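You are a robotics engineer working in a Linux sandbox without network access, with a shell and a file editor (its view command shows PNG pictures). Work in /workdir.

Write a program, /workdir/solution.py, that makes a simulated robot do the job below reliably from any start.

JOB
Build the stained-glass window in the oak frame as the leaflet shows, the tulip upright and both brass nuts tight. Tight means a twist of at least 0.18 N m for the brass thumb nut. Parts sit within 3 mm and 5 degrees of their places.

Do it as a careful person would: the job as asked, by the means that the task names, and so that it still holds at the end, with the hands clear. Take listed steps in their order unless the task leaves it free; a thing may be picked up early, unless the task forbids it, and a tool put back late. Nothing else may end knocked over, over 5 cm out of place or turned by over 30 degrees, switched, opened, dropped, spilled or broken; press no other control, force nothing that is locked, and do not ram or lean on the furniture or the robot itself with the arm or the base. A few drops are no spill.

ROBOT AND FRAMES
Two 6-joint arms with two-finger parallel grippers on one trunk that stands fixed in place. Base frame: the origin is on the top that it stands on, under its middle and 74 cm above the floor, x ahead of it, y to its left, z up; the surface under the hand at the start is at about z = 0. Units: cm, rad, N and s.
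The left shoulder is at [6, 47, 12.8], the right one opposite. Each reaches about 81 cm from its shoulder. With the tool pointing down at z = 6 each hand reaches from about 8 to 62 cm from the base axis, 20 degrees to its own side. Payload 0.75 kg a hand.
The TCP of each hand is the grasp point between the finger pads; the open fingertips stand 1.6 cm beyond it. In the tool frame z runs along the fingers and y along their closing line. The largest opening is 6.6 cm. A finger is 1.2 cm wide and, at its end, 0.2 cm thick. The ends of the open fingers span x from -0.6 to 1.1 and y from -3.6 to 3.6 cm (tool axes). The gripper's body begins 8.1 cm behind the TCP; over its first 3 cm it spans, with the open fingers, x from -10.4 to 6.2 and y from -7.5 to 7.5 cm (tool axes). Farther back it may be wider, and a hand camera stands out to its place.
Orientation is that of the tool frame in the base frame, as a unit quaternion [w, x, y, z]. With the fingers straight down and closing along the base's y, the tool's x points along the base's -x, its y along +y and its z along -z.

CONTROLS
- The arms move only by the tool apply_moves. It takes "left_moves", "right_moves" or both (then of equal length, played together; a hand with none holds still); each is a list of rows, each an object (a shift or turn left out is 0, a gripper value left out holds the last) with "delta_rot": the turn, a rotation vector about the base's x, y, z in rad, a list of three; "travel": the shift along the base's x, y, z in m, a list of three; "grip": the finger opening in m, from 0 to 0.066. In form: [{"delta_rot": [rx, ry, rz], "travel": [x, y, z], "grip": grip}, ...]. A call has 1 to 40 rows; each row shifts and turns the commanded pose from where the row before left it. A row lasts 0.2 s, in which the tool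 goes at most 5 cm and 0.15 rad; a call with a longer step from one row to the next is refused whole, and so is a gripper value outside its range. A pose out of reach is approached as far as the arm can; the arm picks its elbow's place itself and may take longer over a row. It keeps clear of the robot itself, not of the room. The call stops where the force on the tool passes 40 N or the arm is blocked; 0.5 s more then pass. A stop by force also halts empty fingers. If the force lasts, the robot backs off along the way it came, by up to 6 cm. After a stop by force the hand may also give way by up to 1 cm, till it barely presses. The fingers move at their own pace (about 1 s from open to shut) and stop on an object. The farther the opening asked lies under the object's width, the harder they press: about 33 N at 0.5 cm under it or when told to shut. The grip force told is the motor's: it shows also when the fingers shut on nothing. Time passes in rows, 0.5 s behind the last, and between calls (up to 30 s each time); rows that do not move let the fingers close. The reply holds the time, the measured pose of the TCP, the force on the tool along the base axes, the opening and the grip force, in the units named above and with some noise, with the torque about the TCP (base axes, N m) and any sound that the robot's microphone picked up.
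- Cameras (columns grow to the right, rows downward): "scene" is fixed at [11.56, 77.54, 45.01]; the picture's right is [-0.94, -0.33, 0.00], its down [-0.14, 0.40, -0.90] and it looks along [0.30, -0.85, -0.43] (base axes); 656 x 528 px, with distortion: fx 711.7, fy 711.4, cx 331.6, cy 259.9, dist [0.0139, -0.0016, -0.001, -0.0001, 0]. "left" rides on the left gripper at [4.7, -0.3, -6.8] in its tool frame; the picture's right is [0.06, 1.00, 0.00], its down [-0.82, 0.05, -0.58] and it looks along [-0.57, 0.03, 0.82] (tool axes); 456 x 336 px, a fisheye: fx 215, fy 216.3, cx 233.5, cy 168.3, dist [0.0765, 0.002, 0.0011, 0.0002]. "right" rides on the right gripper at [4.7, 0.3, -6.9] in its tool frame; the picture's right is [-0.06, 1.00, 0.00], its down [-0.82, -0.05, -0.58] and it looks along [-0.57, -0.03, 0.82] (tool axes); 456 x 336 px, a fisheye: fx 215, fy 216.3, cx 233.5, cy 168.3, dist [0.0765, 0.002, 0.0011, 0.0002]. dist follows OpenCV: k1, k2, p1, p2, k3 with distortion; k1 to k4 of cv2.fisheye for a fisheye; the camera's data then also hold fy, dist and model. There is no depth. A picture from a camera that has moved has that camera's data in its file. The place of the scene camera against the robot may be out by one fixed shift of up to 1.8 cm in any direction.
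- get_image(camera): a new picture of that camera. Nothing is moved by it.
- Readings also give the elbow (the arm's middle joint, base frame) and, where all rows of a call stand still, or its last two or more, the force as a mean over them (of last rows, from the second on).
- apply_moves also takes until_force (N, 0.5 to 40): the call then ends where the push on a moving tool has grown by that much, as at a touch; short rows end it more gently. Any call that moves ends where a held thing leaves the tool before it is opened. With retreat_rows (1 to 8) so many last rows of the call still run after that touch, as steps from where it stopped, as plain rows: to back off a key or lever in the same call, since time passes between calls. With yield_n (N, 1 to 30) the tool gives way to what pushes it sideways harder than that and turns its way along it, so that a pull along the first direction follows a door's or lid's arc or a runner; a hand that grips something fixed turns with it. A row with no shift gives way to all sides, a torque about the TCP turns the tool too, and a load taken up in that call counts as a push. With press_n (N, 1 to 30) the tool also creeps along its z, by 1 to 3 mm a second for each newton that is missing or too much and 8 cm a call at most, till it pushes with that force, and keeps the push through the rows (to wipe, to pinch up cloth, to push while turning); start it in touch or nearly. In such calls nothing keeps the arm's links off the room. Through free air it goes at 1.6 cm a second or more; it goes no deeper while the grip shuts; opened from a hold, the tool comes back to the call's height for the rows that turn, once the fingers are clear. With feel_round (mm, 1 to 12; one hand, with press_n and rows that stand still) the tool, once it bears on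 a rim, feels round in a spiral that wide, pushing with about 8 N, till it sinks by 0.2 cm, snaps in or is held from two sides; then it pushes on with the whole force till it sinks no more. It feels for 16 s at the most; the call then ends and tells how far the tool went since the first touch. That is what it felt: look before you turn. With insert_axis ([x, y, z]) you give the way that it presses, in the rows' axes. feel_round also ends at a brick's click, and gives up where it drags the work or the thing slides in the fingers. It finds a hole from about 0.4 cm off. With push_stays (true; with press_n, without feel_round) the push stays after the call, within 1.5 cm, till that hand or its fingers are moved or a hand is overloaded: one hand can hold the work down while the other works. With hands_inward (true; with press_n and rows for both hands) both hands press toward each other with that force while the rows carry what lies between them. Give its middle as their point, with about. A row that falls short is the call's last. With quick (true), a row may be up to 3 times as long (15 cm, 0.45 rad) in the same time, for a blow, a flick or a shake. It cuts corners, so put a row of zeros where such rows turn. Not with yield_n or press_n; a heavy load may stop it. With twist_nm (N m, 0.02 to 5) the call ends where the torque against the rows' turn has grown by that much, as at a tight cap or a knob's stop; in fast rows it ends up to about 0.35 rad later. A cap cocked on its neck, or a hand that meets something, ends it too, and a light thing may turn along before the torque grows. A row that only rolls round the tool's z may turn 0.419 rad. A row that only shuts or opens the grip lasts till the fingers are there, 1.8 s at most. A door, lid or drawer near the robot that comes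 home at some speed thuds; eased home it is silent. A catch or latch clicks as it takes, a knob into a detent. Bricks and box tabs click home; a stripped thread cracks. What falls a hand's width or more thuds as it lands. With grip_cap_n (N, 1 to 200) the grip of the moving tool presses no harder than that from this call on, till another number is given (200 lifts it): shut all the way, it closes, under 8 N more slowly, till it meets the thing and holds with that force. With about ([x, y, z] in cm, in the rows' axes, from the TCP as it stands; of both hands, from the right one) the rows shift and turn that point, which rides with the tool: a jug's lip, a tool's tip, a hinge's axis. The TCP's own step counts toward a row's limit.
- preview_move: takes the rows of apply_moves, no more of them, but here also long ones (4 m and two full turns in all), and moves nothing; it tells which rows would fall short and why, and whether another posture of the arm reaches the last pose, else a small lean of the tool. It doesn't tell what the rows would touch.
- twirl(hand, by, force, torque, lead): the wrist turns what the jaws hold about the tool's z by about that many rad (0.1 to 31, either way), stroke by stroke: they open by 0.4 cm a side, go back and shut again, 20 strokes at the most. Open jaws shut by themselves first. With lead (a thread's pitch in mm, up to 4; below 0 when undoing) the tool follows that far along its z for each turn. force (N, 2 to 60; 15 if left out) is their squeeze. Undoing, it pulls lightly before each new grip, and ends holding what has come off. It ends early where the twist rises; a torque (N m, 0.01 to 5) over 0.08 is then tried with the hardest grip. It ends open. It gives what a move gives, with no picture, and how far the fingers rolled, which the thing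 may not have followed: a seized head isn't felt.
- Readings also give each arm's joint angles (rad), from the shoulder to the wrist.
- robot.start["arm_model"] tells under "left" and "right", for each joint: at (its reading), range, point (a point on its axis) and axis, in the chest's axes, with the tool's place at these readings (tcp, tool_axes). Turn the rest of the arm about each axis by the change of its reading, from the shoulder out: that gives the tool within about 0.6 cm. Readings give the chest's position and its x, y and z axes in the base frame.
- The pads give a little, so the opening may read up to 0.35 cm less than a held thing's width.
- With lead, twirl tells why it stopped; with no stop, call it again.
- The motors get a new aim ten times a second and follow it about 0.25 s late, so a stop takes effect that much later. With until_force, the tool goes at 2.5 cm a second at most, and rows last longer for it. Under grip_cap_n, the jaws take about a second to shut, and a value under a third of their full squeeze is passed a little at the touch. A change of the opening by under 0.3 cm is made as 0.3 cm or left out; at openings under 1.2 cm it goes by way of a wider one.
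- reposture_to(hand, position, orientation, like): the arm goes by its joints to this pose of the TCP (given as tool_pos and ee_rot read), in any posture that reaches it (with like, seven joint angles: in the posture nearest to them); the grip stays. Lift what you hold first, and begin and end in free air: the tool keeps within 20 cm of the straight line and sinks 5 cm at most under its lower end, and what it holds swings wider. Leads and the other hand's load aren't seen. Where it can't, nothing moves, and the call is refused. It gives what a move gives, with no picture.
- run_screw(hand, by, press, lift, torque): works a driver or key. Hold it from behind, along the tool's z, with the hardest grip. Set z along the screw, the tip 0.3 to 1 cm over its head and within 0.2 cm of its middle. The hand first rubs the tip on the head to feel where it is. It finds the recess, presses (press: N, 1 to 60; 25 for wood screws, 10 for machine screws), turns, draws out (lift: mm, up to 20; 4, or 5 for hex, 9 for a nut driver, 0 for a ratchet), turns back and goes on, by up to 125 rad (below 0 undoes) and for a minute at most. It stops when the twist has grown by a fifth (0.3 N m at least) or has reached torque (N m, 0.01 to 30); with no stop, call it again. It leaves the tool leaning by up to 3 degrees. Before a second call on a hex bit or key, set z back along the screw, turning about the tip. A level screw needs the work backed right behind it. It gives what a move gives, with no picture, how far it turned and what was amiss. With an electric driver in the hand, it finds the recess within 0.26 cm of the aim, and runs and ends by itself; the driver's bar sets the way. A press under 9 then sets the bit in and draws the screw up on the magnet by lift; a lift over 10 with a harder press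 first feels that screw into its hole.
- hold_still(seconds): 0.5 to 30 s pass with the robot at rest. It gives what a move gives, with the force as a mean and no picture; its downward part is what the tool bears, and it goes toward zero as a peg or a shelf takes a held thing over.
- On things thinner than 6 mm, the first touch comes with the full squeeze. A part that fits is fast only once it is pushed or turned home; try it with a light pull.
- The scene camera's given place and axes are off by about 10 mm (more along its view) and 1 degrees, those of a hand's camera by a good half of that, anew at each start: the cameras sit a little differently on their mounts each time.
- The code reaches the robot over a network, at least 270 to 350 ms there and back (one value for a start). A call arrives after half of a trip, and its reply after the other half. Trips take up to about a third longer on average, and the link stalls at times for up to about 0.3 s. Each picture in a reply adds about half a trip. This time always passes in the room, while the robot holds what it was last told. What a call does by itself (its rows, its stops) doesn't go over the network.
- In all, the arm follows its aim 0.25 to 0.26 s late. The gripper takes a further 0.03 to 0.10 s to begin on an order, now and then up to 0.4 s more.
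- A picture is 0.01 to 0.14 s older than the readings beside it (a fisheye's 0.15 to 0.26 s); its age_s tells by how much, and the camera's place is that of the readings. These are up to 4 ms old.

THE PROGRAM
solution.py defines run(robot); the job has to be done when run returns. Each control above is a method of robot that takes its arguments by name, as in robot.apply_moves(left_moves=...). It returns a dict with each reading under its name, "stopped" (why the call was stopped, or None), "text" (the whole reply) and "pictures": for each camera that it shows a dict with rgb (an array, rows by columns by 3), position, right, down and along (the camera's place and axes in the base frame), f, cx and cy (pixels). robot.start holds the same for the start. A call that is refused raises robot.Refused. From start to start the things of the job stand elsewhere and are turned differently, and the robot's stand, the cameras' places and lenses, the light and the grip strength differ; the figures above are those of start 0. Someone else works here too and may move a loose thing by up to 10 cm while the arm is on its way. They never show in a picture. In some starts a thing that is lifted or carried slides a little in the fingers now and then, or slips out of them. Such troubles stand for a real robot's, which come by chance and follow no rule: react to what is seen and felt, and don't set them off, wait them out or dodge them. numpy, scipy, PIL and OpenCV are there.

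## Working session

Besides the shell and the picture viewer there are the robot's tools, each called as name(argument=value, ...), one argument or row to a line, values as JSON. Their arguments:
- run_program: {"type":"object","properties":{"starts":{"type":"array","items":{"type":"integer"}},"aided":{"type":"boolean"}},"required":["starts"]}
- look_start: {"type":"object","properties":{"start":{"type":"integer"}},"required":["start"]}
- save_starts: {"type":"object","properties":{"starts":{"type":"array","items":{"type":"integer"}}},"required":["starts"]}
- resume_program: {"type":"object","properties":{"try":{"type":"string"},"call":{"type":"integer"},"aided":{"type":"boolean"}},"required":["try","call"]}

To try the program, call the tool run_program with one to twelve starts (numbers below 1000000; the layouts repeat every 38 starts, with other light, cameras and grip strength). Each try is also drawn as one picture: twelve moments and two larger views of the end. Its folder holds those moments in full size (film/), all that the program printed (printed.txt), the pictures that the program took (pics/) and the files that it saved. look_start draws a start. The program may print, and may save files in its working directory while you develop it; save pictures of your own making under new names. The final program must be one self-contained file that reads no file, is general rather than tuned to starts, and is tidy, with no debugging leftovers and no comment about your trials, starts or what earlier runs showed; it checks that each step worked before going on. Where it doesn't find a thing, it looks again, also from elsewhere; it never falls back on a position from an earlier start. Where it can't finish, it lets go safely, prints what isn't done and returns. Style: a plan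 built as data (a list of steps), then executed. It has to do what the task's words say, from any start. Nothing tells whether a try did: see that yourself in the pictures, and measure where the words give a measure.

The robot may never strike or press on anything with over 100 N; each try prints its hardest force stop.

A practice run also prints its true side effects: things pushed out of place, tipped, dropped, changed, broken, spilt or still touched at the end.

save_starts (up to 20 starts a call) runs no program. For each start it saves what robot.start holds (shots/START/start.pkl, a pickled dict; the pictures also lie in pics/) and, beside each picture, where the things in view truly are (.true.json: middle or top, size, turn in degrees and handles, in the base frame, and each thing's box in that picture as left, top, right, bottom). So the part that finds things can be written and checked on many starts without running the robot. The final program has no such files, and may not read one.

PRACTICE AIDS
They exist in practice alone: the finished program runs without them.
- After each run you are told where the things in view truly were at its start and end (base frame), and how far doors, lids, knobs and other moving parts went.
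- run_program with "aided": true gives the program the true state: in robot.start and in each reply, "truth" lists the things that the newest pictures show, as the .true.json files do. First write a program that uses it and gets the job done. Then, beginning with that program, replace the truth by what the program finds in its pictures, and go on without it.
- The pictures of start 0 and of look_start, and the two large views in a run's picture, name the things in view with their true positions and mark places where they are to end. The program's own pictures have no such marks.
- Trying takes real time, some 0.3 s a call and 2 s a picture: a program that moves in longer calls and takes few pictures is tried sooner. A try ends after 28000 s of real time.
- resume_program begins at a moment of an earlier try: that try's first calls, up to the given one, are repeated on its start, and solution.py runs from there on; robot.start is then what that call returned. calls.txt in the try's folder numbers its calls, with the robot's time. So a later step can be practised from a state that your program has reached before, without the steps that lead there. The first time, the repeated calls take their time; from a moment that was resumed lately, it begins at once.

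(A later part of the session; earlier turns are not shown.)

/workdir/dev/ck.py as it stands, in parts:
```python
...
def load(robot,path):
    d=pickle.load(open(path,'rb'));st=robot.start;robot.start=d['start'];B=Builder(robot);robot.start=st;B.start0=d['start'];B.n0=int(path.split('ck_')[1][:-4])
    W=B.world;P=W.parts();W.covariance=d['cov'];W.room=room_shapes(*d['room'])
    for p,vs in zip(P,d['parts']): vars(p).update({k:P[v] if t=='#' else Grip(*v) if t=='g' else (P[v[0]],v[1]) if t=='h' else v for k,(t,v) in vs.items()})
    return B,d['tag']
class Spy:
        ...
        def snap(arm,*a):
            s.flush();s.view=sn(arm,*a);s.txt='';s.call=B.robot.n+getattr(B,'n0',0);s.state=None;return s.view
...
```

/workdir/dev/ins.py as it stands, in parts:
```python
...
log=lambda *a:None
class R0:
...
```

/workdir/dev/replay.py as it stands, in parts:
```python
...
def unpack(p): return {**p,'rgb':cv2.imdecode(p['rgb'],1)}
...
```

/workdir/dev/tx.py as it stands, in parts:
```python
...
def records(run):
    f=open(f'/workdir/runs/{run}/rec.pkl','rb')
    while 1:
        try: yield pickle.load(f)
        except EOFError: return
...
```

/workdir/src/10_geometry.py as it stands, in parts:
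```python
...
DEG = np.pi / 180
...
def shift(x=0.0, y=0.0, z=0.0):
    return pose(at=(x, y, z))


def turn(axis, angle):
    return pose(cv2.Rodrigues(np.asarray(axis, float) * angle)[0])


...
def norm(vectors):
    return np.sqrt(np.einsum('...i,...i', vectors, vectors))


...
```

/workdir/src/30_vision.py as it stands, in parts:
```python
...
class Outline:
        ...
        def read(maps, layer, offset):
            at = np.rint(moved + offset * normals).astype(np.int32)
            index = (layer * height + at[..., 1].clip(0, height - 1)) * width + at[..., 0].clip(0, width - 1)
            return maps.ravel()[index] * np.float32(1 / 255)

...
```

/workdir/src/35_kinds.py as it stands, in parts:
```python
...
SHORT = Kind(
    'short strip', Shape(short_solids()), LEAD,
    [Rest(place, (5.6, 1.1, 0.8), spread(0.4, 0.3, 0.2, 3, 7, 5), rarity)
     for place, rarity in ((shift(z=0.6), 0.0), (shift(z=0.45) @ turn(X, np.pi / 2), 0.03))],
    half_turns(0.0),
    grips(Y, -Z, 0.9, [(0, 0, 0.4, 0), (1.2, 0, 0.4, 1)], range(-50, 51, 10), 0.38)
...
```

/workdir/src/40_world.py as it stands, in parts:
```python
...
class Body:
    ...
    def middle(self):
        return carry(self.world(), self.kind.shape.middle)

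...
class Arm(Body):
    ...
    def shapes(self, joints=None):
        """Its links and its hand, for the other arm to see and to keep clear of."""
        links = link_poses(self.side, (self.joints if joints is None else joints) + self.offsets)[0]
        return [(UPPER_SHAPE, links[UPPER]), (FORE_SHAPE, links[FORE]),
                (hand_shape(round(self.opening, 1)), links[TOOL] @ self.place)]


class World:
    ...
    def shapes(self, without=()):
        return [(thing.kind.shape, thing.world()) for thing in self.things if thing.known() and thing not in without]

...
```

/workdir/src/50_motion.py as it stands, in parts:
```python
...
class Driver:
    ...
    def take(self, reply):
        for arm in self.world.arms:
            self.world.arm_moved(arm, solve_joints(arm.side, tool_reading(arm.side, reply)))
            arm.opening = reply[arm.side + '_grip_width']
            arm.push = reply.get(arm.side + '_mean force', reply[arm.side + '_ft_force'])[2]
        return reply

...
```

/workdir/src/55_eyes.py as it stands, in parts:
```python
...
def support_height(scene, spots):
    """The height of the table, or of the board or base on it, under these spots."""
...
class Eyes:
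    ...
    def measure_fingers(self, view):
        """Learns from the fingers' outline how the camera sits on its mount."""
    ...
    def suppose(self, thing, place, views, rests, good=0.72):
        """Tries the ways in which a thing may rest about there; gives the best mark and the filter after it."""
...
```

View /workdir/tmp/s.png

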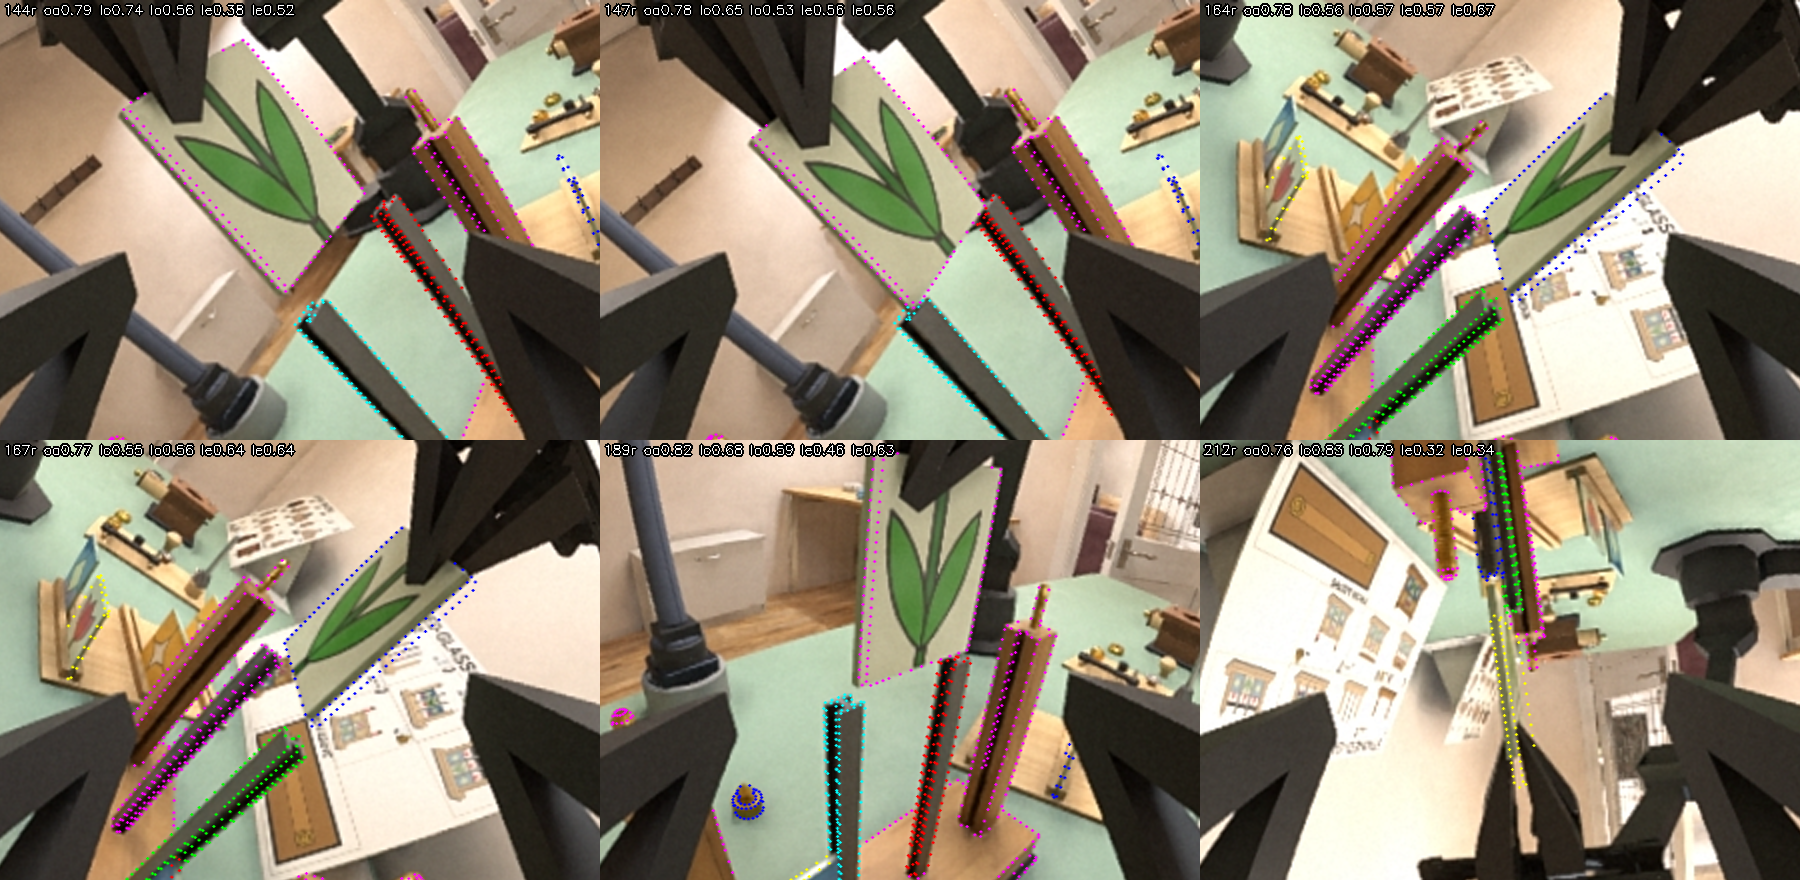

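```bash
cd /workdir && grep -vE "^   try|^CK" runs/025_start626/log.txt | sed -n "/over 372/,/located 540/p" | cut -c1-130 | awk '/^    at/{last=$0; if($0 ~ /F \[ *-/ || 1){buf=prev; prev=$0}; next} /aim/{print "   >",buf; next} /hold/{next} {print}' | head -90
```

```text
 over 372 release 0.5 lean 0 frame-err [-0.2  -0.23]
  see 374 right True 21.75 [-0.34 -0.89  0.3 ]
    held-err 375 [-0.09 -0.21  0.12] tilt 179 0
  pic 375 l  sh0.60 sh0.63 sh0.46
    held-err 376 [-0.12 -0.2   0.09] tilt 179 0
  pic 376 r  oa0.68 oa0.69 lo0.77 lo0.87 sh0.72 sh0.72 sh0.76
    held-err 378 [-0.22 -0.28  0.05] tilt 180 0
  pic 378 l  sh0.63 sh0.63 sh0.46
    held-err 379 [-0.22 -0.27  0.04] tilt 180 0
   > 
  pic 379 r  oa0.69 oa0.68 lo0.76 lo0.85 sh0.86
   >     at 381 0.03 [-0.03 -0.03] z [8.59 8.62] F [ 4.04 -6.59 10.33]
   >     at 384 -0.04 [0. 0.] z [8.29 8.32] F [ 4.88 -7.98  7.74]
   >     at 387 0.06 [0.11 0.11] z [8.29 8.32] F [ 3.77 -5.86  5.31]
  see 393 right True 23.16 [ 0.61 -0.71  0.35]
    held-err 394 [-0.2  -0.29  0.01] tilt 179 0
  pic 394 l  sh0.61 sh0.62 sh0.62
    held-err 395 [-0.18 -0.28 -0.01] tilt 179 0
  pic 395 r  oa0.81 lo0.74 lo0.86 sh0.72
    held-err 397 [-0.22 -0.32  0.09] tilt 179 0
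  pic 397 l  sh0.59 sh0.57 sh0.44
    held-err 398 [-0.21 -0.32  0.09] tilt 179 0
   >     at 391 0.01 [-0.15 -0.15] z [8.98 8.98] F [-5.02  7.6   0.29]
  pic 398 r  oa0.81 lo0.75 lo0.85 sh0.76
   >     at 400 -0.22 [0.02 0.02] z [8.05 8.04] F [ 4.68 -7.54  3.14]
   >     at 403 -0.12 [-0.1 -0.1] z [8.26 8.27] F [ 5.45 -8.71  5.56]
   >     at 406 0.15 [0.13 0.11] z [8.26 8.3 ] F [ 0.83 -1.52  3.37]
  see 412 right True 22.18 [-0.25 -0.93  0.26]
    held-err 413 [-0.29 -0.27 -0.  ] tilt 179 0
  pic 413 l  sh0.63 sh0.61 sh0.62
    held-err 414 [-0.3  -0.27 -0.01] tilt 179 0
  pic 414 r  oa0.66 oa0.66 lo0.91 lo0.87 sh0.67 sh0.68 sh0.66
    held-err 416 [-0.29 -0.25  0.02] tilt 179 0
  pic 416 l  sh0.60 sh0.60 sh0.50
    held-err 417 [-0.18 -0.25  0.02] tilt 179 0
   >     at 410 0.19 [-0.06 -0.07] z [9.36 9.36] F [-4.85  8.04 -0.08]
  pic 417 r  oa0.68 oa0.68 lo0.91 lo0.87 sh0.76
   >     at 419 -0.04 [0.13 0.15] z [8.3  8.33] F [ 4.61 -7.96  7.2 ]
   >     at 422 0.16 [-0.2  -0.19] z [8.31 8.34] F [ 5.04 -8.36  6.3 ]
   >     at 425 0.25 [0.03 0.07] z [8.31 8.34] F [ 4.46 -7.62  7.74]
  see 430 right True 24.2 [ 0.49 -0.85  0.21]
    held-err 431 [-0.29 -0.26  0.08] tilt 180 0
  pic 431 l  sh0.66 sh0.67 sh0.68
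    held-err 432 [-0.28 -0.26  0.05] tilt 180 0
  pic 432 r  oa0.78 lo0.83 lo0.77 sh0.59 sh0.52 sh0.52
    held-err 434 [-0.2  -0.25 -0.04] tilt 180 0
  pic 434 l  sh0.60 sh0.60 sh0.48
    held-err 435 [-0.2  -0.25 -0.04] tilt 180 0
   >     at 429 -0.17 [-0.2 -0.2] z [9.34 9.35] F [-4.9   7.86  0.03]
  pic 435 r  oa0.78 lo0.83 lo0.78 sh0.61 sh0.58 sh0.43
   >     at 437 -0.16 [0.13 0.13] z [8.19 8.2 ] F [ 4.77 -7.99  7.02]
   >     at 440 -0.01 [0.26 0.27] z [8.33 8.34] F [ 4.74 -8.14  6.91]
   >     at 443 0.16 [-0.1  -0.12] z [8.2  8.23] F [ 4.59 -8.1   7.77]
  see 449 right True 23.11 [-0.38 -0.82  0.44]
    held-err 450 [-0.26 -0.25 -0.01] tilt 179 0
  pic 450 l  sh0.67 sh0.66 sh0.66
    held-err 451 [-0.27 -0.26 -0.03] tilt 179 1
  pic 451 r  oa0.76 lo0.89 lo0.88 sh0.79
    held-err 453 [-0.27 -0.28  0.03] tilt 180 0
  pic 453 l  sh0.58 sh0.61 sh0.48
    held-err 454 [-0.26 -0.27  0.01] tilt 180 0
   >     at 447 -0.03 [-0.21 -0.2 ] z [9.25 9.26] F [-4.46  7.66 -0.04]
  pic 454 r  oa0.77 lo0.89 lo0.86 sh0.83
   >     at 456 0.21 [0.14 0.14] z [8.3 8.3] F [ 5.13 -8.23  6.13]
   >     at 459 0.35 [-0.14 -0.13] z [8.59 8.63] F [ 4.03 -7.02  9.37]
   >     at 463 0.05 [0.23 0.25] z [8.31 8.33] F [ 5.23 -8.02  7.13]
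  see 469 right True 24.71 [-0.58 -0.79  0.22]
    held-err 470 [-0.28 -0.3   0.07] tilt 180 0
  pic 470 l  sh0.59 sh0.63 sh0.62
    held-err 471 [-0.25 -0.29  0.05] tilt 180 0
  pic 471 r  oa0.74 lo0.71 lo0.82 sh0.74
    held-err 473 [-0.26 -0.31  0.08] tilt 180 0
  pic 473 l  sh0.57 sh0.58 sh0.46
    held-err 474 [-0.25 -0.3   0.05] tilt 180 1
   >     at 468 0.15 [-0.21 -0.22] z [9.17 9.19] F [-5.02  8.1   0.09]
  pic 474 r  oa0.73 lo0.72 lo0.79 sh0.81
   >     at 476 -0.36 [0.07 0.08] z [8.47 8.48] F [ 4.58 -7.47  8.09]
   >     at 479 0.08 [-0.06 -0.06] z [8.3  8.36] F [ 4.9  -7.76  7.19]
   >     at 482 -0.17 [-0.33 -0.32] z [8.35 8.36] F [ 4.86 -8.09  6.28]
TROUBLE 489 the short strip does not go in
 over 491 release 0.5 lean 1 frame-err [-0.18 -0.25]
  see 493 right True 22.6 [-0.18 -0.96  0.2 ]
    held-err 494 [-0.26 -0.28  0.06] tilt 178 0
  pic 494 l  sh0.65 sh0.66 sh0.50
    held-err 495 [-0.25 -0.28  0.1 ] tilt 178 1
  pic 495 r  oa0.69 oa0.70 lo0.86 lo0.87 sh0.82
    held-err 497 [-0.19 -0.26 -0.01] tilt 179 0
  pic 497 l  sh0.58 sh0.61 sh0.61
    held-err 498 [-0.21 -0.26  0.01] tilt 179 1
   >     at 489 -0.16 [0.17 0.18] z [10.63 10.64] F [-4.75  7.86 -0.22]
```

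```bash
cd /workdir && cat dev/ins.py dev/core.py dev/replay.py dev/hv3.py; cat src/30_vision.py
```

```text
"""ins.py tag runglob [steps]: replays recorded insertions through the present estimator; prints the estimated miss at the real entry"""
from core import *
from replay import records,unpack
import re
exec(open('/workdir/dev/ck.py').read())
log=lambda *a:None
class R0:
    n=0
    def __init__(s,st): s.start=st
def events(run):
    L=open(f'/workdir/runs/{run}/log.txt').read().split('\n');out=[];cur=None
    for l in L:
        m=re.match(r"CK (\d+) \((\d+), 'held'\)",l)
        if m: cur=dict(ck=int(m[1]),k=int(m[2]),ats=[],stud=None)
        elif cur and l.startswith('    at '):
            z=[float(x) for x in re.search(r'z \[(.*?)\]',l)[1].split()];cur['ats'].append((int(l.split()[1]),np.mean(z)))
        elif cur and l.startswith('TROUBLE'): cur['fail']=True;out.append(cur);cur=None
        elif cur and l.startswith(' located'): out.append(cur);cur=None
    return out
def replay(run,R,e,verbose=False,show=None):
    B,_=load(R0(None),f'/workdir/runs/{run}/ck_{e["ck"]}.pkl');W,F,E,D=B.world,B.fitting,B.eyes,B.driver
    step=PLAN[e['k']];arm=[a for a in W.arms if a.load][0];part=arm.load;seat=F.seat(step)
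    for t in F.built():
        if t.kind is LONG: W.reset(t,B.frame,shift(np.sign(t.place[0,3])*SOCKET_U,0,SOCKET_FLOOR),STANDING if 'STANDING' in globals() else spread(.03,.03,.02,.05,.05,1.5))
    lim=seat.entry-(0.3 if part.kind is NUT else 1.0 +.3*(part.kind is SHORT))
    end=next((c for c,z in e['ats'] if z<lim and all(z2<seat.entry for c2,z2 in e['ats'] if c2>c)),None) if not e.get('fail') else e['ats'][-1][0] if e['ats'] else None
    if end is None: return
    A={a.side:a for a in W.arms};i=e['ck']+1;first=True;obs=0;errs=[]
    while i<=end:
        n,k,r=R[i]
        if n=='get_image':
            if first:
                first=False;tw=min(part.kind.twins,key=lambda t:norm(twist_of(invert(seat.place)@part.world()@t)[3:]));W.relabel(part,tw)
            pics=[]
            while R[i][0]=='get_image': pics.append(R[i]);i+=1
            q=list(pics);obs+=len(pics)>1
            class Rob:
                def get_image(s,camera): p=q.pop(0);assert p[1]['camera']==camera;return {'pictures':{camera:unpack(p[2]['pictures'][camera])}}
            E.robot=Rob();V=[];sn=E.snap
            E.snap=lambda a:(V.append(sn(a)),V[-1])[1]
            try: F.watch(part) if len(pics)>1 else F.see_frame([B.hands.check_hold(arm)])
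            except Trouble as t: print('  trouble',t)
            E.snap=sn
            T=[t for t in pics[-1][2].get('truth') or [] if part.name.split()[0] in t['name'] and norm(part.middle()-t['centre'])<5]
            if T: errs.append(T[0]['tilt']-np.arccos(abs(part.world()[2,2]))/DEG if T[0]['tilt']<90 else 180-T[0]['tilt']-np.arccos(abs(part.world()[2,2]))/DEG)
            if verbose: print('  ',i,F.miss(step,part).ravel(),twist_of(invert(seat.place)@part.world())[3:]/DEG,T and T[0]['tilt'],part.middle()-(T[0]['centre'] if T else 0))
            if show is not None: show+=[draw(E.aim(v),W.shapes(),s=2,txt=str(i)) for v in V]
        else: D.take(r);i+=1
    return F.miss(step,part),obs,errs,part.kind.name
if __name__=='__main__':
    rows=[]
    for d in sorted(sum((glob.glob('/workdir/runs/'+g+'*') for g in sys.argv[2].split(',')),[])):
        run=os.path.basename(d);R=records(run)
        for e in events(run):
            if len(sys.argv)>3 and str(e['k']) not in sys.argv[3].split(','): continue
            if e.get('fail') or len(e['ats'])>130: continue
            o=replay(run,R,e)
            if o: rows.append((run,e['k'],len(e['ats']),*o))
    pickle.dump(rows,open(f'/workdir/tmp/ins_{sys.argv[1]}.pkl','wb'))
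"""loads the src modules into one namespace, plus drawing helpers"""
import glob,pickle,time,sys,os
os.environ.setdefault('OPENBLAS_NUM_THREADS','1')
for _f in sorted(glob.glob('/workdir/src/*.py')): exec(compile(open(_f).read(),_f,'exec'))
np.set_printoptions(precision=2,suppress=True,linewidth=200)
def rq(r,h):
    j=r[h+'_joint angles']; s=-1 if h=='left' else 1
    return np.array([s*j[0],j[1],j[3],s*j[4],j[5],s*j[6]])
def rpose(r,h):
    w,x,y,z=r[h+'_ee_rot']; return pose(Rotation.from_quat([x,y,z,w]).as_matrix(),r[h+'_tool_pos'])
def draw(view,items,others=(),s=2,txt='',crop=None):
    im=cv2.resize(np.ascontiguousarray(view.rgb[:,:,::-1]),None,fx=s,fy=s,interpolation=cv2.INTER_CUBIC)
    cols=[(255,0,255),(255,255,0),(0,0,255),(0,255,255),(255,0,0),(0,255,0)]
    for k,(sh,pl) in enumerate(items):
        rp=view.robot_parts;view.robot_parts=[p for p in rp if p[1] is not pl]
        o=Outline(view,sh,pl,[i for i in list(items)+list(others) if i[1] is not pl],gap=6/s);view.robot_parts=rp
        for u in o.projected(pl)[0]: cv2.circle(im,tuple(np.round(((u+.5)*s-.5)*8).astype(int).tolist()),6 if s<4 else 9,cols[k%6],-1,cv2.LINE_AA,3)
    if crop is not None:
        x,y,w,h=crop;x=int(np.clip(x-w/2,0,456-w));y=int(np.clip(y-h/2,0,336-h));im=im[y*s:(y+h)*s,x*s:(x+w)*s].copy()
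    cv2.putText(im,txt,(5,18),0,.55,(0,0,0),4);cv2.putText(im,txt,(5,18),0,.55,(255,255,255),1);return im
def sheet(ims,n,f='/workdir/tmp/s.png'):
    ims=list(ims)
    while len(ims)%n: ims.append(ims[0]*0)
    cv2.imwrite(f,np.vstack([np.hstack(ims[i:i+n]) for i in range(0,len(ims),n)]))
from core import *
from tr import truth
def records(run):
    out=[]
    with open(f'/workdir/runs/{run}/rec.pkl','rb') as f:
        while True:
            try: name,k,r=pickle.load(f)
            except Exception: return out
            out.append((name,k,r))
def unpack(p): return {**p,'rgb':cv2.imdecode(p['rgb'],1)}
def tp(t): return shift(*t['centre'][:2])@turn(Z,t['yaw']*DEG)
def survey_views(run,each=None):
    R=records(run);st=dict(R[0][2]);st['pictures']={c:unpack(p) for c,p in st['pictures'].items()}
    W=World(st);D=Driver(None,W);E=Eyes(None,W,D);V=[];A={a.side:a for a in W.arms}
    def got(v):
        V.append(v)
        if each: each(E,v)
    for a in W.arms: got(E.snap(a,st['pictures'][a.side]))
    for name,k,r in R[1:]:
        if name=='get_image': got(E.snap(A[k['camera']],unpack(r['pictures'][k['camera']])))
        else: D.take(r)
    return W,E,V
"""held part: likeness/quality as is, and recovery from made-up slides"""
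from hv2 import *
rows=[];rng=np.random.default_rng(0)
for f in sorted(glob.glob('/workdir/tmp/held/'+sys.argv[1]+'*')):
    k=int(f[:-4].split('_')[-1])
    if PLAN[k].part.split()[1][0] not in sys.argv[2] and PLAN[k].part[0] not in sys.argv[2]: continue
    c=case(f)
    if not c: continue
    B,step,part,own,other,T=c;W,E,H=B.world,B.eyes,B.hands
    try: B.fitting.see_frame([own,other])
    except Trouble: continue
    S=W.save();p0=part.place.copy();t0=time.process_time()
    def see():
        H.see_held(own,part);return H.see_held(other,part)
    ok=see();p1=part.place.copy();dt=time.process_time()-t0
    ch=lambda a,b:(norm(carry(a,part.kind.shape.middle)-carry(b,part.kind.shape.middle)),norm(twist_of(invert(a)@b)[3:])/DEG)
    q=E.measure(other,part,9);like=E.face([other],part,part.world(),.4).find(part.name)[0] if part.kind is PANE else 0
    err=norm(part.middle()-T['centre']) if T else -1;tl=abs(min(T['tilt'],180-T['tilt'])-np.arccos(min(1,abs(part.world()[2,2])))/DEG) if T else -1
    out=[]
    for n in range(2):
        W.restore(S);big=part.kind in (PANE,LONG);a=rng.uniform(0,6.3);d=(1.4 if big else .5)*np.array([np.cos(a),0,np.sin(a)]);th=rng.choice([-1,1])*(12,22)[n]*DEG
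        part.place=shift(*PAD+d)@turn(Y,th)@shift(*-PAD)@p1;o=see();e=ch(part.place,p1);out.append('%d %.2f %4.1f'%(o,*e)+('!' if e[0]>.25 or e[1]>3 else ' '))
    print(os.path.basename(f)[:-4].ljust(22),part.name[:6],'G' if other.table is GLARING else ' ',int(ok),'q%.2f a%3d l%.2f'%(q.quality,q.amount,like),'chg %.2f %4.1f'%ch(p0,p1),'err %.1f %2.0f'%(err,tl),'t%.1f'%dt,'|',' | '.join(out),flush=True)


# ---------------------------------------------------------------- pictures

# Material, then mean and deviation of (log red/green, log blue/green, log green) against the table's.
COLOURS = (
    (TABLE, (0.00, 0.00, 0.00), (0.035, 0.045, 0.25)),
    (TABLE, (0.02, -0.03, -0.45), (0.04, 0.06, 0.25)),
    (OAK, (0.37, -0.22, 0.05), (0.06, 0.09, 0.22)),
    (OAK, (0.47, -0.38, -0.35), (0.06, 0.10, 0.28)),
    (OAK, (0.58, -0.52, -0.90), (0.08, 0.13, 0.35)),
    (PLY, (0.25, -0.08, 0.22), (0.05, 0.07, 0.18)),
    (PLY, (0.35, -0.20, -0.10), (0.06, 0.09, 0.25)),
    (PLY, (0.48, -0.38, -0.65), (0.08, 0.12, 0.30)),
    (LEAD, (0.13, 0.11, -0.45), (0.05, 0.06, 0.28)),
    (LEAD, (0.08, 0.03, -1.05), (0.06, 0.07, 0.30)),
    (LEAD, (0.23, -0.02, -0.85), (0.07, 0.08, 0.32)),
    (BRASS, (0.40, -0.75, -0.30), (0.10, 0.20, 0.40)),
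    (BRASS, (0.20, -0.70, -0.55), (0.08, 0.24, 0.35)),
    (BRASS, (0.20, -0.35, 0.30), (0.07, 0.14, 0.18)),
    (BLACK, (0.15, 0.05, -1.45), (0.07, 0.09, 0.42)),
    (PAPER, (0.15, 0.06, 0.28), (0.045, 0.055, 0.22)),
    (GLASS, (0.04, 0.02, 0.12), (0.055, 0.06, 0.28)),
)
CLIPPED, GLARING = 250, np.array([-0.12, -0.12, 5.8])
COLOUR_LOW, COLOUR_STEP, COLOUR_BINS = np.array([-0.3, -1.4, -2.4]), np.array([0.02, 0.03, 0.1]), (56, 60, 32)


def colour_table():
    """How well each colour suits each material, from 0 to 255."""
    grid = np.indices(COLOUR_BINS).reshape(3, -1).T * COLOUR_STEP + COLOUR_LOW
    table = np.zeros((ANY + 1, len(grid)), np.float32)
    table[ANY] = 0.6
    for material, mean, deviation in COLOURS:
        table[material] = np.maximum(table[material], 1 / (1 + (norm((grid - mean) / deviation) / 2.3) ** 6))
    table[STAINED] = 1 - table[TABLE]
    return (255 * table).astype(np.uint8)


SUITS = colour_table()


def log_colours(rgb):
    level = np.log(cv2.GaussianBlur(rgb.astype(np.float32), (0, 0), 0.7) + 10)
    return np.dstack([level[..., 0] - level[..., 1], level[..., 2] - level[..., 1], level[..., 1]])


def table_colour(rgb, known=None):
    """The table's colour in a picture: the greenest colour that is common there, unless the camera is overexposed."""
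    if known is GLARING or known is None and np.mean(rgb.min(2) >= CLIPPED) > 0.3:
        return GLARING
    colours = log_colours(rgb)[::3, ::3].reshape(-1, 3)
    colours = colours[colours[:, 2] > 4.3]
    centre = known
    if known is None:
        centre = np.median(colours[colours[:, 0] <= np.percentile(colours[:, 0], 30)], 0)
    for _ in range(3):
        near = colours[norm((colours - centre) / (0.06, 0.09, 0.7)) < 1]
        if len(near) < 500:
            break
        centre = np.median(near, 0)
    return centre


def gradients(image):
    """The products of a colour image's slopes along its columns and rows."""
    dx, dy = (cv2.Sobel(image, cv2.CV_32F, *order, scale=1 / 8) for order in ((1, 0), (0, 1)))
    return [np.einsum('ijk,ijk->ij', a, b) for a, b in ((dx, dx), (dx, dy), (dy, dy))]


def look_up(image, pixels):
    pixels = pixels.astype(np.float32)
    return cv2.remap(image, pixels[..., 0], pixels[..., 1], cv2.INTER_LINEAR, borderMode=cv2.BORDER_REPLICATE)


class View:
    """A fisheye picture, with where its camera stood and what is thought to be in it."""

    def __init__(self, picture, table):
        self.rgb, self.table = picture['rgb'], table
        if table is GLARING:
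            self.rgb = self.rgb + np.maximum(self.rgb - np.float32(170), 0) ** 2 / 95
        self.size = np.array(self.rgb.shape[1::-1])
        self.focal = np.array([picture['f'], picture['fy']])
        self.centre = np.array([picture['cx'], picture['cy']])
        self.bend = np.r_[np.array(picture['dist'])[::-1], 1.0]
        self.pose, self.robot_parts = np.eye(4), []
        self.arm = self.joints = self.opening = self.other = None

    def project(self, points):
        """Pixels of points in the camera's frame."""
        radius = np.hypot(points[..., 0], points[..., 1]) + 1e-9
        angle = np.arctan2(radius, points[..., 2])
        return points[..., :2] * (angle * np.polyval(self.bend, angle ** 2) / radius)[..., None] * self.focal + self.centre

    def pixels(self, points):
        return self.project(carry(invert(self.pose), points))

    def rays(self, pixels):
        flat = (pixels - self.centre) / self.focal
        radius = angle = norm(flat) + 1e-9
        for _ in range(6):
            angle = radius / np.polyval(self.bend, angle ** 2)
        return np.c_[flat * (np.sin(angle) / radius)[:, None], np.cos(angle)] @ self.pose[:3, :3].T

    def shows(self, pixels, border=4):
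        return ((pixels > border) & (pixels < self.size - 1 - border)).all(-1) & (norm(pixels - self.centre) < 250)

    @functools.lru_cache(3)
    def colours(self):
        return log_colours(self.rgb) - self.table.astype(np.float32)

    @functools.lru_cache(4)
    def tones(self):
        return cv2.GaussianBlur(self.rgb.astype(np.float32), (0, 0), 0.5)

    @functools.lru_cache(18)
    def materials(self, blur):
        """For each material a map of how well the pixels suit it."""
        if blur:
            return np.array([cv2.GaussianBlur(layer, (0, 0), blur) for layer in self.materials(0)])
        bins = np.rint((self.colours() - COLOUR_LOW) / COLOUR_STEP).astype(int)
        maps = SUITS[:, np.ravel_multi_index(tuple(bins.transpose(2, 0, 1)), COLOUR_BINS, mode='clip')]
        if self.table is GLARING:
            red, green, blue = self.rgb.transpose(2, 0, 1)
            for material, glare in ((TABLE, (green > 290) & (red < 1.03 * blue)), (PLY, (red > 290) & (red > 1.03 * blue)),
                                    (OAK, (red > 290) & (red > 1.4 * blue)), (GLASS, green > 290)):
                maps[material, glare] = 255
        return maps

    @functools.lru_cache(18)
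    def edges(self, blur):
        """For eight directions a map of the edges that run across them."""
        if blur:
            return np.array([cv2.convertScaleAbs(cv2.GaussianBlur(layer, (0, 0), blur), alpha=1 + 0.25 * blur)
                             for layer in self.edges(0)])
        xx, xy, yy = gradients(cv2.GaussianBlur(22 * np.sqrt(self.tones() + 8), (0, 0), 0.7))
        angles = np.arange(8, dtype=np.float32)[:, None, None] * np.float32(np.pi / 8)
        cos, sin = np.cos(angles), np.sin(angles)
        across = np.sqrt(np.abs(cos * cos * xx + 2 * cos * sin * xy + sin * sin * yy))
        clear = np.maximum(across - 1.5 * np.roll(across, 4, 0) - 1, 0)
        return (255 * clear / (clear + 6)).astype(np.uint8)

    def cast(self, rays, scene):
        """What each ray meets first: its depth, its index in the scene (or -1), material and normal."""
        origin = self.pose[:3, 3]
        depth = np.where(rays[:, 2] < -1e-3, -origin[2] / np.minimum(rays[:, 2], -1e-3), 1e3)
        spot = origin + rays * depth[:, None]
        material = np.where((spot[:, 0] > 0) & (spot[:, 0] < 64) & (np.abs(spot[:, 1] + 10) < 49), TABLE, ANY)
        owner, normal = np.full(len(rays), -1), np.tile(Z, (len(rays), 1))
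        for number, (shape, place) in enumerate(scene):
            which, hit, plane = shape.cast(carry(invert(place), origin), rays @ place[:3, :3], depth)
            depth[which], owner[which], material[which] = hit, number, shape.paint[plane]
            normal[which] = shape.planes[plane, :3] @ place[:3, :3].T
        return depth, owner, material, normal


class Outline:
    """The edge points of a shape that a view should show, with the materials on their two sides."""

    def __init__(self, view, shape, place, others, wanted=None, gap=3.5):
        self.view, self.place = view, place
        relative = invert(view.pose) @ place
        sight = shape.points - invert(relative)[:3, 3]
        distance = norm(sight)
        facing = np.einsum('nij,nj->ni', shape.sides, sight) < 0
        scale = view.focal[0] * norm(np.cross(shape.tangents, sight)) / distance ** 2
        use = np.where(shape.soft, facing[:, 0] != facing[:, 1], facing.any(1)) & (shape.spacing * scale > gap)
        use &= view.shows(view.project(carry(relative, shape.points)))
        if wanted is not None:
            use &= wanted(shape.points)
        index = np.flatnonzero(use)
        self.points, self.tangents = shape.points[index], shape.tangents[index]
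        pixels, normals = self.projected(place)
        probes = np.concatenate([pixels, pixels - 1.4 * normals, pixels + 1.4 * normals])
        depth, owner, material, normal = (a.reshape(3, len(index), *a.shape[1:]) for a in
                                          view.cast(view.rays(probes), [(shape, place)] + others + view.robot_parts))
        distance = distance[index]
        seen = (depth[0] > distance - 0.06) & (owner[1:] == 0).any(0)
        seen &= ~((owner[1:] > 0) & (depth[1:] < distance - 0.8)).any(0)
        distinct = material[1] != material[2]
        bent = np.einsum('ni,ni->n', normal[1], normal[2]) < 0.9
        seen &= distinct | bent | (np.abs(depth[1] - depth[2]) > 1.0)
        weight = np.where(distinct, 1.0, np.where(bent, 0.45, 0.2))
        weight *= np.where(carry(place, self.points)[:, 2] < 0.15, 0.4, 1.0)
        self.points, self.tangents, self.weight = self.points[seen], self.tangents[seen], weight[seen]
        self.left, self.right, self.index = material[1, seen], material[2, seen], index[seen]
        self.edge, self.outward = shape.edge[self.index], 1.0 * (owner[1, seen] == 0) - (owner[2, seen] == 0)

    def projected(self, place):
        relative = invert(self.view.pose) @ place
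        pixels = self.view.project(carry(relative, self.points))
        along = unit(self.view.project(carry(relative, self.points + 0.01 * self.tangents)) - pixels)
        return pixels, along[:, ::-1] * (-1, 1)

    def slopes(self, place):
        """How the pixels move with a twist of the shape."""
        relative = invert(self.view.pose) @ place
        moves = np.concatenate([np.broadcast_to(np.eye(3), (len(self.points), 3, 3)),
                                np.cross(np.eye(3), self.points[:, None])], 1)
        moved = self.view.project(carry(relative, self.points[:, None] + 1e-4 * moves))
        return ((moved - self.view.project(carry(relative, self.points))[:, None]) / 1e-4).transpose(0, 2, 1)

    def rate(self, place, twists, blur):
        """A rough mark for how well each of many twists of the shape suits the picture."""
        pick = slice(None, None, len(self.points) // 220 + 1)
        pixels, normals = (a[pick] for a in self.projected(place))
        moved = pixels + (twists @ self.slopes(place)[pick].reshape(-1, 6).T).reshape(len(twists), -1, 2)
        width, height = self.view.size

        def read(maps, layer, offset):
            at = np.rint(moved + offset * normals).astype(np.int32)
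            index = (layer * height + at[..., 1].clip(0, height - 1)) * width + at[..., 0].clip(0, width - 1)
            return maps.ravel()[index] * np.float32(1 / 255)

        materials, left, right, reach = self.view.materials(blur), self.left[pick], self.right[pick], 1 + blur
        direction = np.rint(np.arctan2(normals[:, 1], normals[:, 0]) * 8 / np.pi).astype(int) % 8
        on_left, on_right = read(materials, left, -reach), read(materials, right, reach)
        mark = read(self.view.edges(blur), direction, 0) * (0.4 + on_left * on_right) + 0.3 * (on_left + on_right)
        mark -= 0.25 * (left != right) * (read(materials, left, reach) + read(materials, right, -reach))
        return mark @ self.weight[pick] * pick.step

    def measure(self, place, reach):
        """For each point: how far off the picture's edge lies, how clear it is, and the slopes of that offset.

        The last of the seven slopes is for a picture that shows the whole outline a little too wide or too narrow.
        """
        pixels, normals = self.projected(place)
        steps = np.arange(-reach - 2, reach + 2.01, 0.5)
        line = pixels[:, None] + steps[:, None] * normals[:, None]
        along = normals[:, None, ::-1] * (-1.3, 1.3)
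        tones = sum(look_up(self.view.tones(), line + k * along) for k in (-1, 0, 1)) / 3
        contrast = norm(tones[:, 5:-3] - tones[:, 3:-5])
        width, height = self.view.size
        at = np.rint(line).astype(int).clip(0, (width - 1, height - 1))
        suits = [self.view.materials(0)[side[:, None], at[..., 1], at[..., 0]] / 255 for side in (self.left, self.right)]
        support = np.sqrt((0.15 + 0.85 * np.maximum(suits[0][:, :-8], suits[0][:, 1:-7]))
                          * (0.15 + 0.85 * np.maximum(suits[1][:, 8:], suits[1][:, 7:-1])))
        strength = contrast * 11 / np.sqrt(tones[:, 4:-4].mean(2) + 8)
        steps, clear = steps[4:-4], support * np.maximum(strength - 2, 0) / (strength + 6)
        peak = np.zeros(contrast.shape, bool)
        peak[:, 1:-1] = (contrast[:, 1:-1] >= contrast[:, :-2]) & (contrast[:, 1:-1] > contrast[:, 2:])
        best = (peak * clear * np.exp(-0.5 * (steps / (0.7 * reach)) ** 2)).argmax(1).clip(1, len(steps) - 2)
        rows = np.arange(len(best))
        before, top, after = (contrast[rows, best + k] for k in (-1, 0, 1))
        offset = steps[best] + 0.25 * np.clip((before - after) / (before - 2 * top + after - 1e-6), -1, 1)
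        return offset, (peak * clear)[rows, best], np.c_[np.einsum('ni,nij->nj', normals, self.slopes(place)), self.outward]


Fit = namedtuple('Fit', 'place information pull quality amount')
LEAST_DOUBT = spread(*[0.002] * 3, *[0.01] * 3)
BLEED = 0.4
MODEL_DOUBT = spread(*[0.012] * 3, *[0.03] * 3)


def agreement(offset, clear):
    """How well the picture bears out edge points, from 0 to 1."""
    return np.minimum(clear / 0.5, 1) * np.exp(-0.5 * (offset / 0.7) ** 2)


def outlines_of(views, shape, place, others, wanted=None):
    outlines = [Outline(view, shape, place, others, wanted) for view in views]
    return [outline for outline in outlines if len(outline.points) > 3]


def search(outlines, place, covariance, offset):
    """The twist that suits the pictures best, by ever narrower random trials about the prior's `offset`."""
    slopes = np.concatenate([outline.slopes(place) for outline in outlines])
    firmness = np.linalg.inv(covariance)
    twist, doubt = np.zeros(6), covariance * 1.5
    for _ in range(7):
        reach = np.sqrt(np.einsum('nij,jk,nik->n', slopes, doubt, slopes).mean())
        blur = 5.0 if reach > 14 else 2.5 if reach > 5 else 1.0
        trials = twist + RANDOM.standard_normal((500, 6)) @ np.linalg.cholesky(doubt).T
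        trials[0] = twist
        marks = sum(outline.rate(place, trials, blur) for outline in outlines)
        marks -= 0.4 * np.einsum('ni,ij,nj->n', trials - offset, firmness, trials - offset)
        best = trials[np.argsort(-marks)[:25]]
        twist, doubt = best[:12].mean(0), np.cov(best.T) * 1.3 + doubt * 0.04
        if reach < 1.2:
            break
    return twist


def fit(views, shape, expected, covariance, others, wanted=None):
    """Fits a shape to pictures, from its expected pose and the covariance of that (in its own frame)."""
    place, covariance = expected, covariance + LEAST_DOUBT
    outlines = outlines_of(views, shape, place, others, wanted)
    for share in (1.0, 0.2):
        if not outlines:
            break
        slopes = np.concatenate([outline.slopes(place) for outline in outlines])
        if np.einsum('nij,jk,nik->n', slopes, covariance * share, slopes).mean() < (1.0 if share == 1 else 8.0):
            break
        offset = twist_of(invert(place) @ expected)
        place = place @ twisted(search(outlines, place, covariance * share, offset * share))
        outlines = outlines_of(views, shape, place, others, wanted)
    if not outlines:
        return Fit(expected, np.zeros((6, 6)), np.zeros(6), 0.0, 0.0)
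    firmness = block_diag(np.linalg.inv(covariance), 1 / BLEED ** 2)
    weight = np.concatenate([outline.weight for outline in outlines])
    crowd = np.concatenate([np.bincount(outline.edge)[outline.edge] for outline in outlines])
    trust = weight / (0.2 ** 2 + 0.2 ** 2 * crowd)
    for reach, scale in ((3.0, 1.2), (2.5, 0.8), (2.0, 0.6), (2.0, 0.5)):
        offset, clear, slope = (np.concatenate(a) for a in zip(*[o.measure(place, reach) for o in outlines]))
        step, back = np.zeros(7), np.r_[twist_of(invert(place) @ expected), 0]
        for _ in range(3):
            strength = trust * clear / (1 + ((offset - slope @ step) / scale) ** 2)
            information = slope.T @ (strength[:, None] * slope)
            step = np.linalg.solve(information + firmness, slope.T @ (strength * offset) + firmness @ back)
        place = place @ twisted(step[:6])
    offset = offset - slope @ step
    information = information[:6, :6] - np.outer(information[6, :6], information[6, :6]) / (information + firmness)[6, 6]
    quality = agreement(offset, clear) @ weight / weight.sum()
    return Fit(place, information, slope.T[:6] @ (strength * offset), quality, weight.sum())
```

```bash
cd /workdir && cat > dev/so.py <<'E'
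"""short strip on the table: upright against side in the close views"""
from ins import *
from multiprocessing import Pool
def job(run):
    R=records(run);L=open(f'/workdir/runs/{run}/log.txt').read().split('\n');ck=None;out=[]
    for l in L:
        m=re.match(r'CK (\d+) ',l)
        if m: ck=int(m[1])
        m=re.match(r'  reach (\d+) short strip \[(.*?)\] (\w+) w (\S+)',l)
        if not m or ck is None: continue
        n=int(m[1]);c=np.array(m[2].split(),float)
        if c[2]>3: continue
        try: B,_=load(R0(None),f'/workdir/runs/{run}/ck_{ck}.pkl')
        except Exception as e: continue
        W,E,D=B.world,B.eyes,B.driver;A={a.side:a for a in W.arms};V=[];i=ck+1;T=None
        while i<len(R) and len(V)<2 and i<n+9:
            nm,k,r=R[i];i+=1
            if nm!='get_image': D.take(r)
            elif i>n+1:
                V.append(E.snap(A[k['camera']],unpack(r['pictures'][k['camera']])));E.measure_fingers(V[-1]);T=T or [t for t in r.get('truth') or [] if 'short' in t['name'] and norm(c-t['centre'])<1.5]
        if not V or not T: continue
        T=T[0];th=min([t for t in W.things if t.kind is SHORT and not t.built],key=lambda t:norm(t.middle()-c))
        if th.parent: continue
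        place=shift(*c[:2],*support_height(W.shapes(),c[None,:2]))@turn(Z,T['yaw']*DEG)
        q=[[E.suppose(th,place,vs,[rest._replace(rarity=0)])[0] for rest in SHORT.rests] for vs in ([V[0]],V[-1:],V)]
        out.append((run,n,m[4],T['tilt'],np.array(q).ravel()))
    return out
if __name__=='__main__':
    runs=[os.path.basename(d) for d in sorted(sum((glob.glob('/workdir/runs/'+g+'_*') for g in sys.argv[1].split(',')),[]))]
    rows=sum(Pool(6).map(job,runs,1),[])
    for r in rows:
        side=45<r[3]<135;d=(r[4][::2]-r[4][1::2])*(-1 if side else 1)
        if d.min()<.06 or side or r[2]!='0.9': print(r[0],r[1],r[2],r[3],r[4],d)
    print(len(rows))
E
nproc; cd dev; time timeout 570 python3 so.py 025,021,023
```

```text
2
021_start420 234 0.9 0 [0.59 0.57 0.41 0.45 0.43 0.56] [ 0.02 -0.04 -0.13]
021_start420 342 0.9 0 [0.65 0.6  0.66 0.61 0.7  0.62] [0.06 0.05 0.08]
021_start420 375 1.2 0 [0.62 0.36 0.63 0.4  0.67 0.54] [0.26 0.24 0.13]
021_start420 388 0.9 0 [0.53 0.61 0.4  0.47 0.46 0.48] [-0.07 -0.06 -0.02]
021_start423 388 0.9 0 [0.4  0.52 0.44 0.47 0.45 0.51] [-0.12 -0.03 -0.06]
021_start423 422 1.2 0 [0.59 0.5  0.67 0.42 0.7  0.59] [0.09 0.24 0.12]
021_start423 466 6.0 0 [0.49 0.38 0.46 0.35 0.51 0.35] [0.12 0.11 0.15]
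021_start423 477 1.2 0 [0.36 0.22 0.3  0.24 0.31 0.23] [0.14 0.06 0.09]
021_start425 479 1.2 0 [0.59 0.47 0.56 0.46 0.61 0.51] [0.12 0.11 0.09]
021_start425 526 1.2 0 [0.61 0.36 0.58 0.44 0.65 0.49] [0.25 0.13 0.16]
021_start429 251 0.9 0 [0.65 0.61 0.59 0.51 0.64 0.55] [0.04 0.08 0.09]
021_start429 306 0.9 0 [0.57 0.52 0.55 0.57 0.62 0.59] [ 0.05 -0.02  0.03]
021_start429 379 0.9 0 [0.74 0.63 0.72 0.68 0.76 0.64] [0.11 0.04 0.13]
021_start440 343 0.9 0 [0.54 0.34 0.55 0.53 0.59 0.65] [ 0.2   0.02 -0.05]
021_start440 412 1.2 0 [0.64 0.58 0.6  0.53 0.67 0.71] [ 0.06  0.07 -0.05]
021_start440 498 1.2 0 [0.61 0.63 0.57 0.57 0.65 0.6 ] [-0.01 -0.01  0.04]
021_start440 515 0.9 0 [0.67 0.5  0.6  0.56 0.68 0.55] [0.17 0.03 0.14]
021_start443 388 0.9 0 [0.61 0.55 0.58 0.48 0.63 0.5 ] [0.06 0.1  0.14]
021_start443 415 1.2 0 [0.55 0.44 0.54 0.27 0.57 0.4 ] [0.11 0.27 0.18]
021_start443 425 1.2 0 [0.54 0.19 0.36 0.29 0.48 0.45] [0.35 0.07 0.03]
021_start443 435 0.9 0 [0.27 0.37 0.36 0.23 0.58 0.36] [-0.1   0.12  0.22]
021_start443 470 1.2 0 [0.7  0.64 0.56 0.56 0.64 0.59] [0.06 0.   0.05]
021_start445 353 1.2 0 [0.6  0.54 0.62 0.57 0.64 0.6 ] [0.06 0.05 0.04]
021_start445 397 1.2 0 [0.66 0.61 0.44 0.6  0.63 0.64] [ 0.06 -0.16 -0.01]
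021_start446 304 0.9 0 [0.6  0.48 0.55 0.54 0.61 0.52] [0.12 0.01 0.09]
021_start446 331 0.9 0 [0.58 0.56 0.59 0.34 0.63 0.47] [0.02 0.25 0.16]
021_start446 346 0.9 0 [0.66 0.61 0.54 0.61 0.64 0.67] [ 0.05 -0.06 -0.04]
021_start446 402 1.2 90 [0.35 0.53 0.29 0.44 0.35 0.52] [0.18 0.15 0.17]
021_start447 227 0.9 0 [0.55 0.47 0.44 0.39 0.55 0.46] [0.09 0.05 0.09]
021_start447 261 1.2 0 [0.47 0.39 0.56 0.47 0.55 0.36] [0.08 0.08 0.19]
021_start447 301 1.2 0 [0.58 0.53 0.48 0.58 0.47 0.54] [ 0.05 -0.1  -0.06]
021_start455 655 0.9 0 [0.55 0.52 0.6  0.57 0.63 0.57] [0.03 0.03 0.06]
021_start455 682 1.2 6 [0.52 0.28 0.52 0.32 0.53 0.3 ] [0.24 0.21 0.23]
021_start455 693 0.9 6 [0.56 0.59 0.51 0.57 0.57 0.56] [-0.03 -0.06  0.01]
023_start544 24 0.9 0 [0.54 0.48 0.59 0.52 0.59 0.55] [0.06 0.07 0.04]
023_start544 42 1.2 90 [0.38 0.59 0.57 0.51 0.59 0.61] [ 0.21 -0.07  0.02]
023_start546 83 1.2 90 [0.28 0.7  0.36 0.63 0.37 0.69] [0.41 0.27 0.32]
023_start553 26 0.9 0 [0.52 0.46 0.59 0.51 0.65 0.44] [0.06 0.08 0.21]
023_start553 50 1.2 90 [0.33 0.66 0.45 0.61 0.49 0.69] [0.33 0.16 0.21]
023_start559 46 6.0 180 [0.53 0.5  0.36 0.48 0.49 0.57] [ 0.04 -0.11 -0.08]
023_start559 57 6.0 180 [0.58 0.49 0.45 0.44 0.55 0.47] [0.08 0.01 0.08]
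023_start562 46 1.2 90 [0.38 0.67 0.21 0.65 0.2  0.68] [0.29 0.44 0.48]
023_start562 63 6.0 90 [0.36 0.38 0.28 0.33 0.38 0.42] [0.03 0.04 0.04]
023_start562 76 6.0 90 [0.38 0.46 0.29 0.46 0.38 0.5 ] [0.08 0.17 0.12]
023_start562 89 1.2 90 [0.32 0.65 0.21 0.66 0.35 0.67] [0.32 0.45 0.32]
023_start567 65 0.9 0 [0.5  0.37 0.52 0.44 0.51 0.46] [0.13 0.08 0.05]
023_start568 27 1.2 0 [0.75 0.4  0.72 0.65 0.73 0.59] [0.36 0.07 0.14]
023_start568 46 1.2 90 [0.32 0.69 0.26 0.66 0.26 0.73] [0.37 0.41 0.47]
025_start609 261 0.9 0 [0.54 0.48 0.57 0.56 0.63 0.46] [0.06 0.01 0.17]
025_start609 301 1.2 0 [0.53 0.48 0.51 0.43 0.56 0.37] [0.04 0.07 0.2 ]
025_start609 336 1.2 0 [0.53 0.35 0.69 0.43 0.7  0.43] [0.18 0.26 0.27]
025_start616 235 0.9 0 [0.58 0.37 0.   0.   0.   0.21] [ 0.2  0.  -0.2]
025_start616 280 1.2 0 [0.62 0.58 0.61 0.64 0.64 0.62] [ 0.04 -0.03  0.03]
025_start616 377 1.2 0 [0.59 0.37 0.62 0.43 0.68 0.51] [0.23 0.19 0.17]
025_start618 326 1.2 0 [0.49 0.58 0.59 0.54 0.62 0.66] [-0.09  0.05 -0.04]
025_start618 361 1.2 0 [0.55 0.52 0.55 0.5  0.55 0.47] [0.04 0.04 0.08]
025_start618 375 1.2 0 [0.5  0.42 0.58 0.44 0.58 0.46] [0.07 0.14 0.12]
025_start623 254 0.9 0 [0.55 0.7  0.6  0.63 0.63 0.66] [-0.15 -0.03 -0.03]
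025_start623 353 6.0 0 [0.59 0.59 0.58 0.33 0.62 0.32] [0.   0.25 0.3 ]
025_start624 392 0.9 0 [0.51 0.54 0.63 0.67 0.63 0.56] [-0.03 -0.04  0.07]
025_start624 407 0.9 0 [0.52 0.55 0.57 0.59 0.63 0.62] [-0.03 -0.02  0.01]
025_start624 425 1.2 0 [0.62 0.51 0.48 0.46 0.53 0.52] [0.11 0.02 0.01]
025_start624 477 1.2 90 [0.33 0.61 0.35 0.58 0.39 0.64] [0.28 0.23 0.25]
025_start624 494 1.2 90 [0.37 0.52 0.29 0.58 0.38 0.56] [0.14 0.29 0.18]
025_start625 257 0.9 0 [0.56 0.6  0.58 0.63 0.65 0.66] [-0.04 -0.05 -0.02]
025_start626 344 0.9 0 [0.57 0.58 0.6  0.49 0.66 0.58] [-0.01  0.11  0.08]
025_start628 251 0.9 0 [0.47 0.48 0.54 0.43 0.56 0.43] [-0.02  0.11  0.13]
025_start631 400 1.2 0 [0.61 0.61 0.6  0.64 0.64 0.6 ] [ 0.   -0.04  0.04]
025_start631 452 1.2 0 [0.76 0.6  0.7  0.67 0.77 0.66] [0.16 0.03 0.11]
025_start632 245 0.9 0 [0.54 0.5  0.55 0.3  0.58 0.35] [0.04 0.25 0.23]
025_start632 341 1.2 0 [0.55 0.12 0.49 0.4  0.55 0.34] [0.43 0.09 0.21]
025_start632 351 6.0 0 [0.65 0.24 0.55 0.24 0.65 0.27] [0.41 0.3  0.38]
025_start633 470 1.2 0 [0.49 0.34 0.5  0.32 0.5  0.32] [0.16 0.19 0.18]
025_start633 491 1.2 0 [0.43 0.29 0.36 0.38 0.44 0.34] [ 0.14 -0.03  0.1 ]
025_start633 519 1.2 0 [0.44 0.51 0.55 0.35 0.56 0.41] [-0.07  0.21  0.15]
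025_start633 538 0.9 0 [0.51 0.48 0.5  0.43 0.55 0.46] [0.02 0.07 0.09]
025_start645 336 0.9 0 [0.43 0.5  0.42 0.5  0.5  0.55] [-0.07 -0.08 -0.04]
025_start645 367 0.9 0 [0.65 0.54 0.53 0.49 0.67 0.62] [0.12 0.04 0.04]
025_start645 433 1.2 6 [0.47 0.54 0.54 0.36 0.51 0.43] [-0.07  0.19  0.08]
025_start645 451 0.9 0 [0.37 0.34 0.49 0.36 0.4  0.29] [0.03 0.13 0.11]
105
real	0m35.850s
user	1m3.023s
sys	0m3.361s
```

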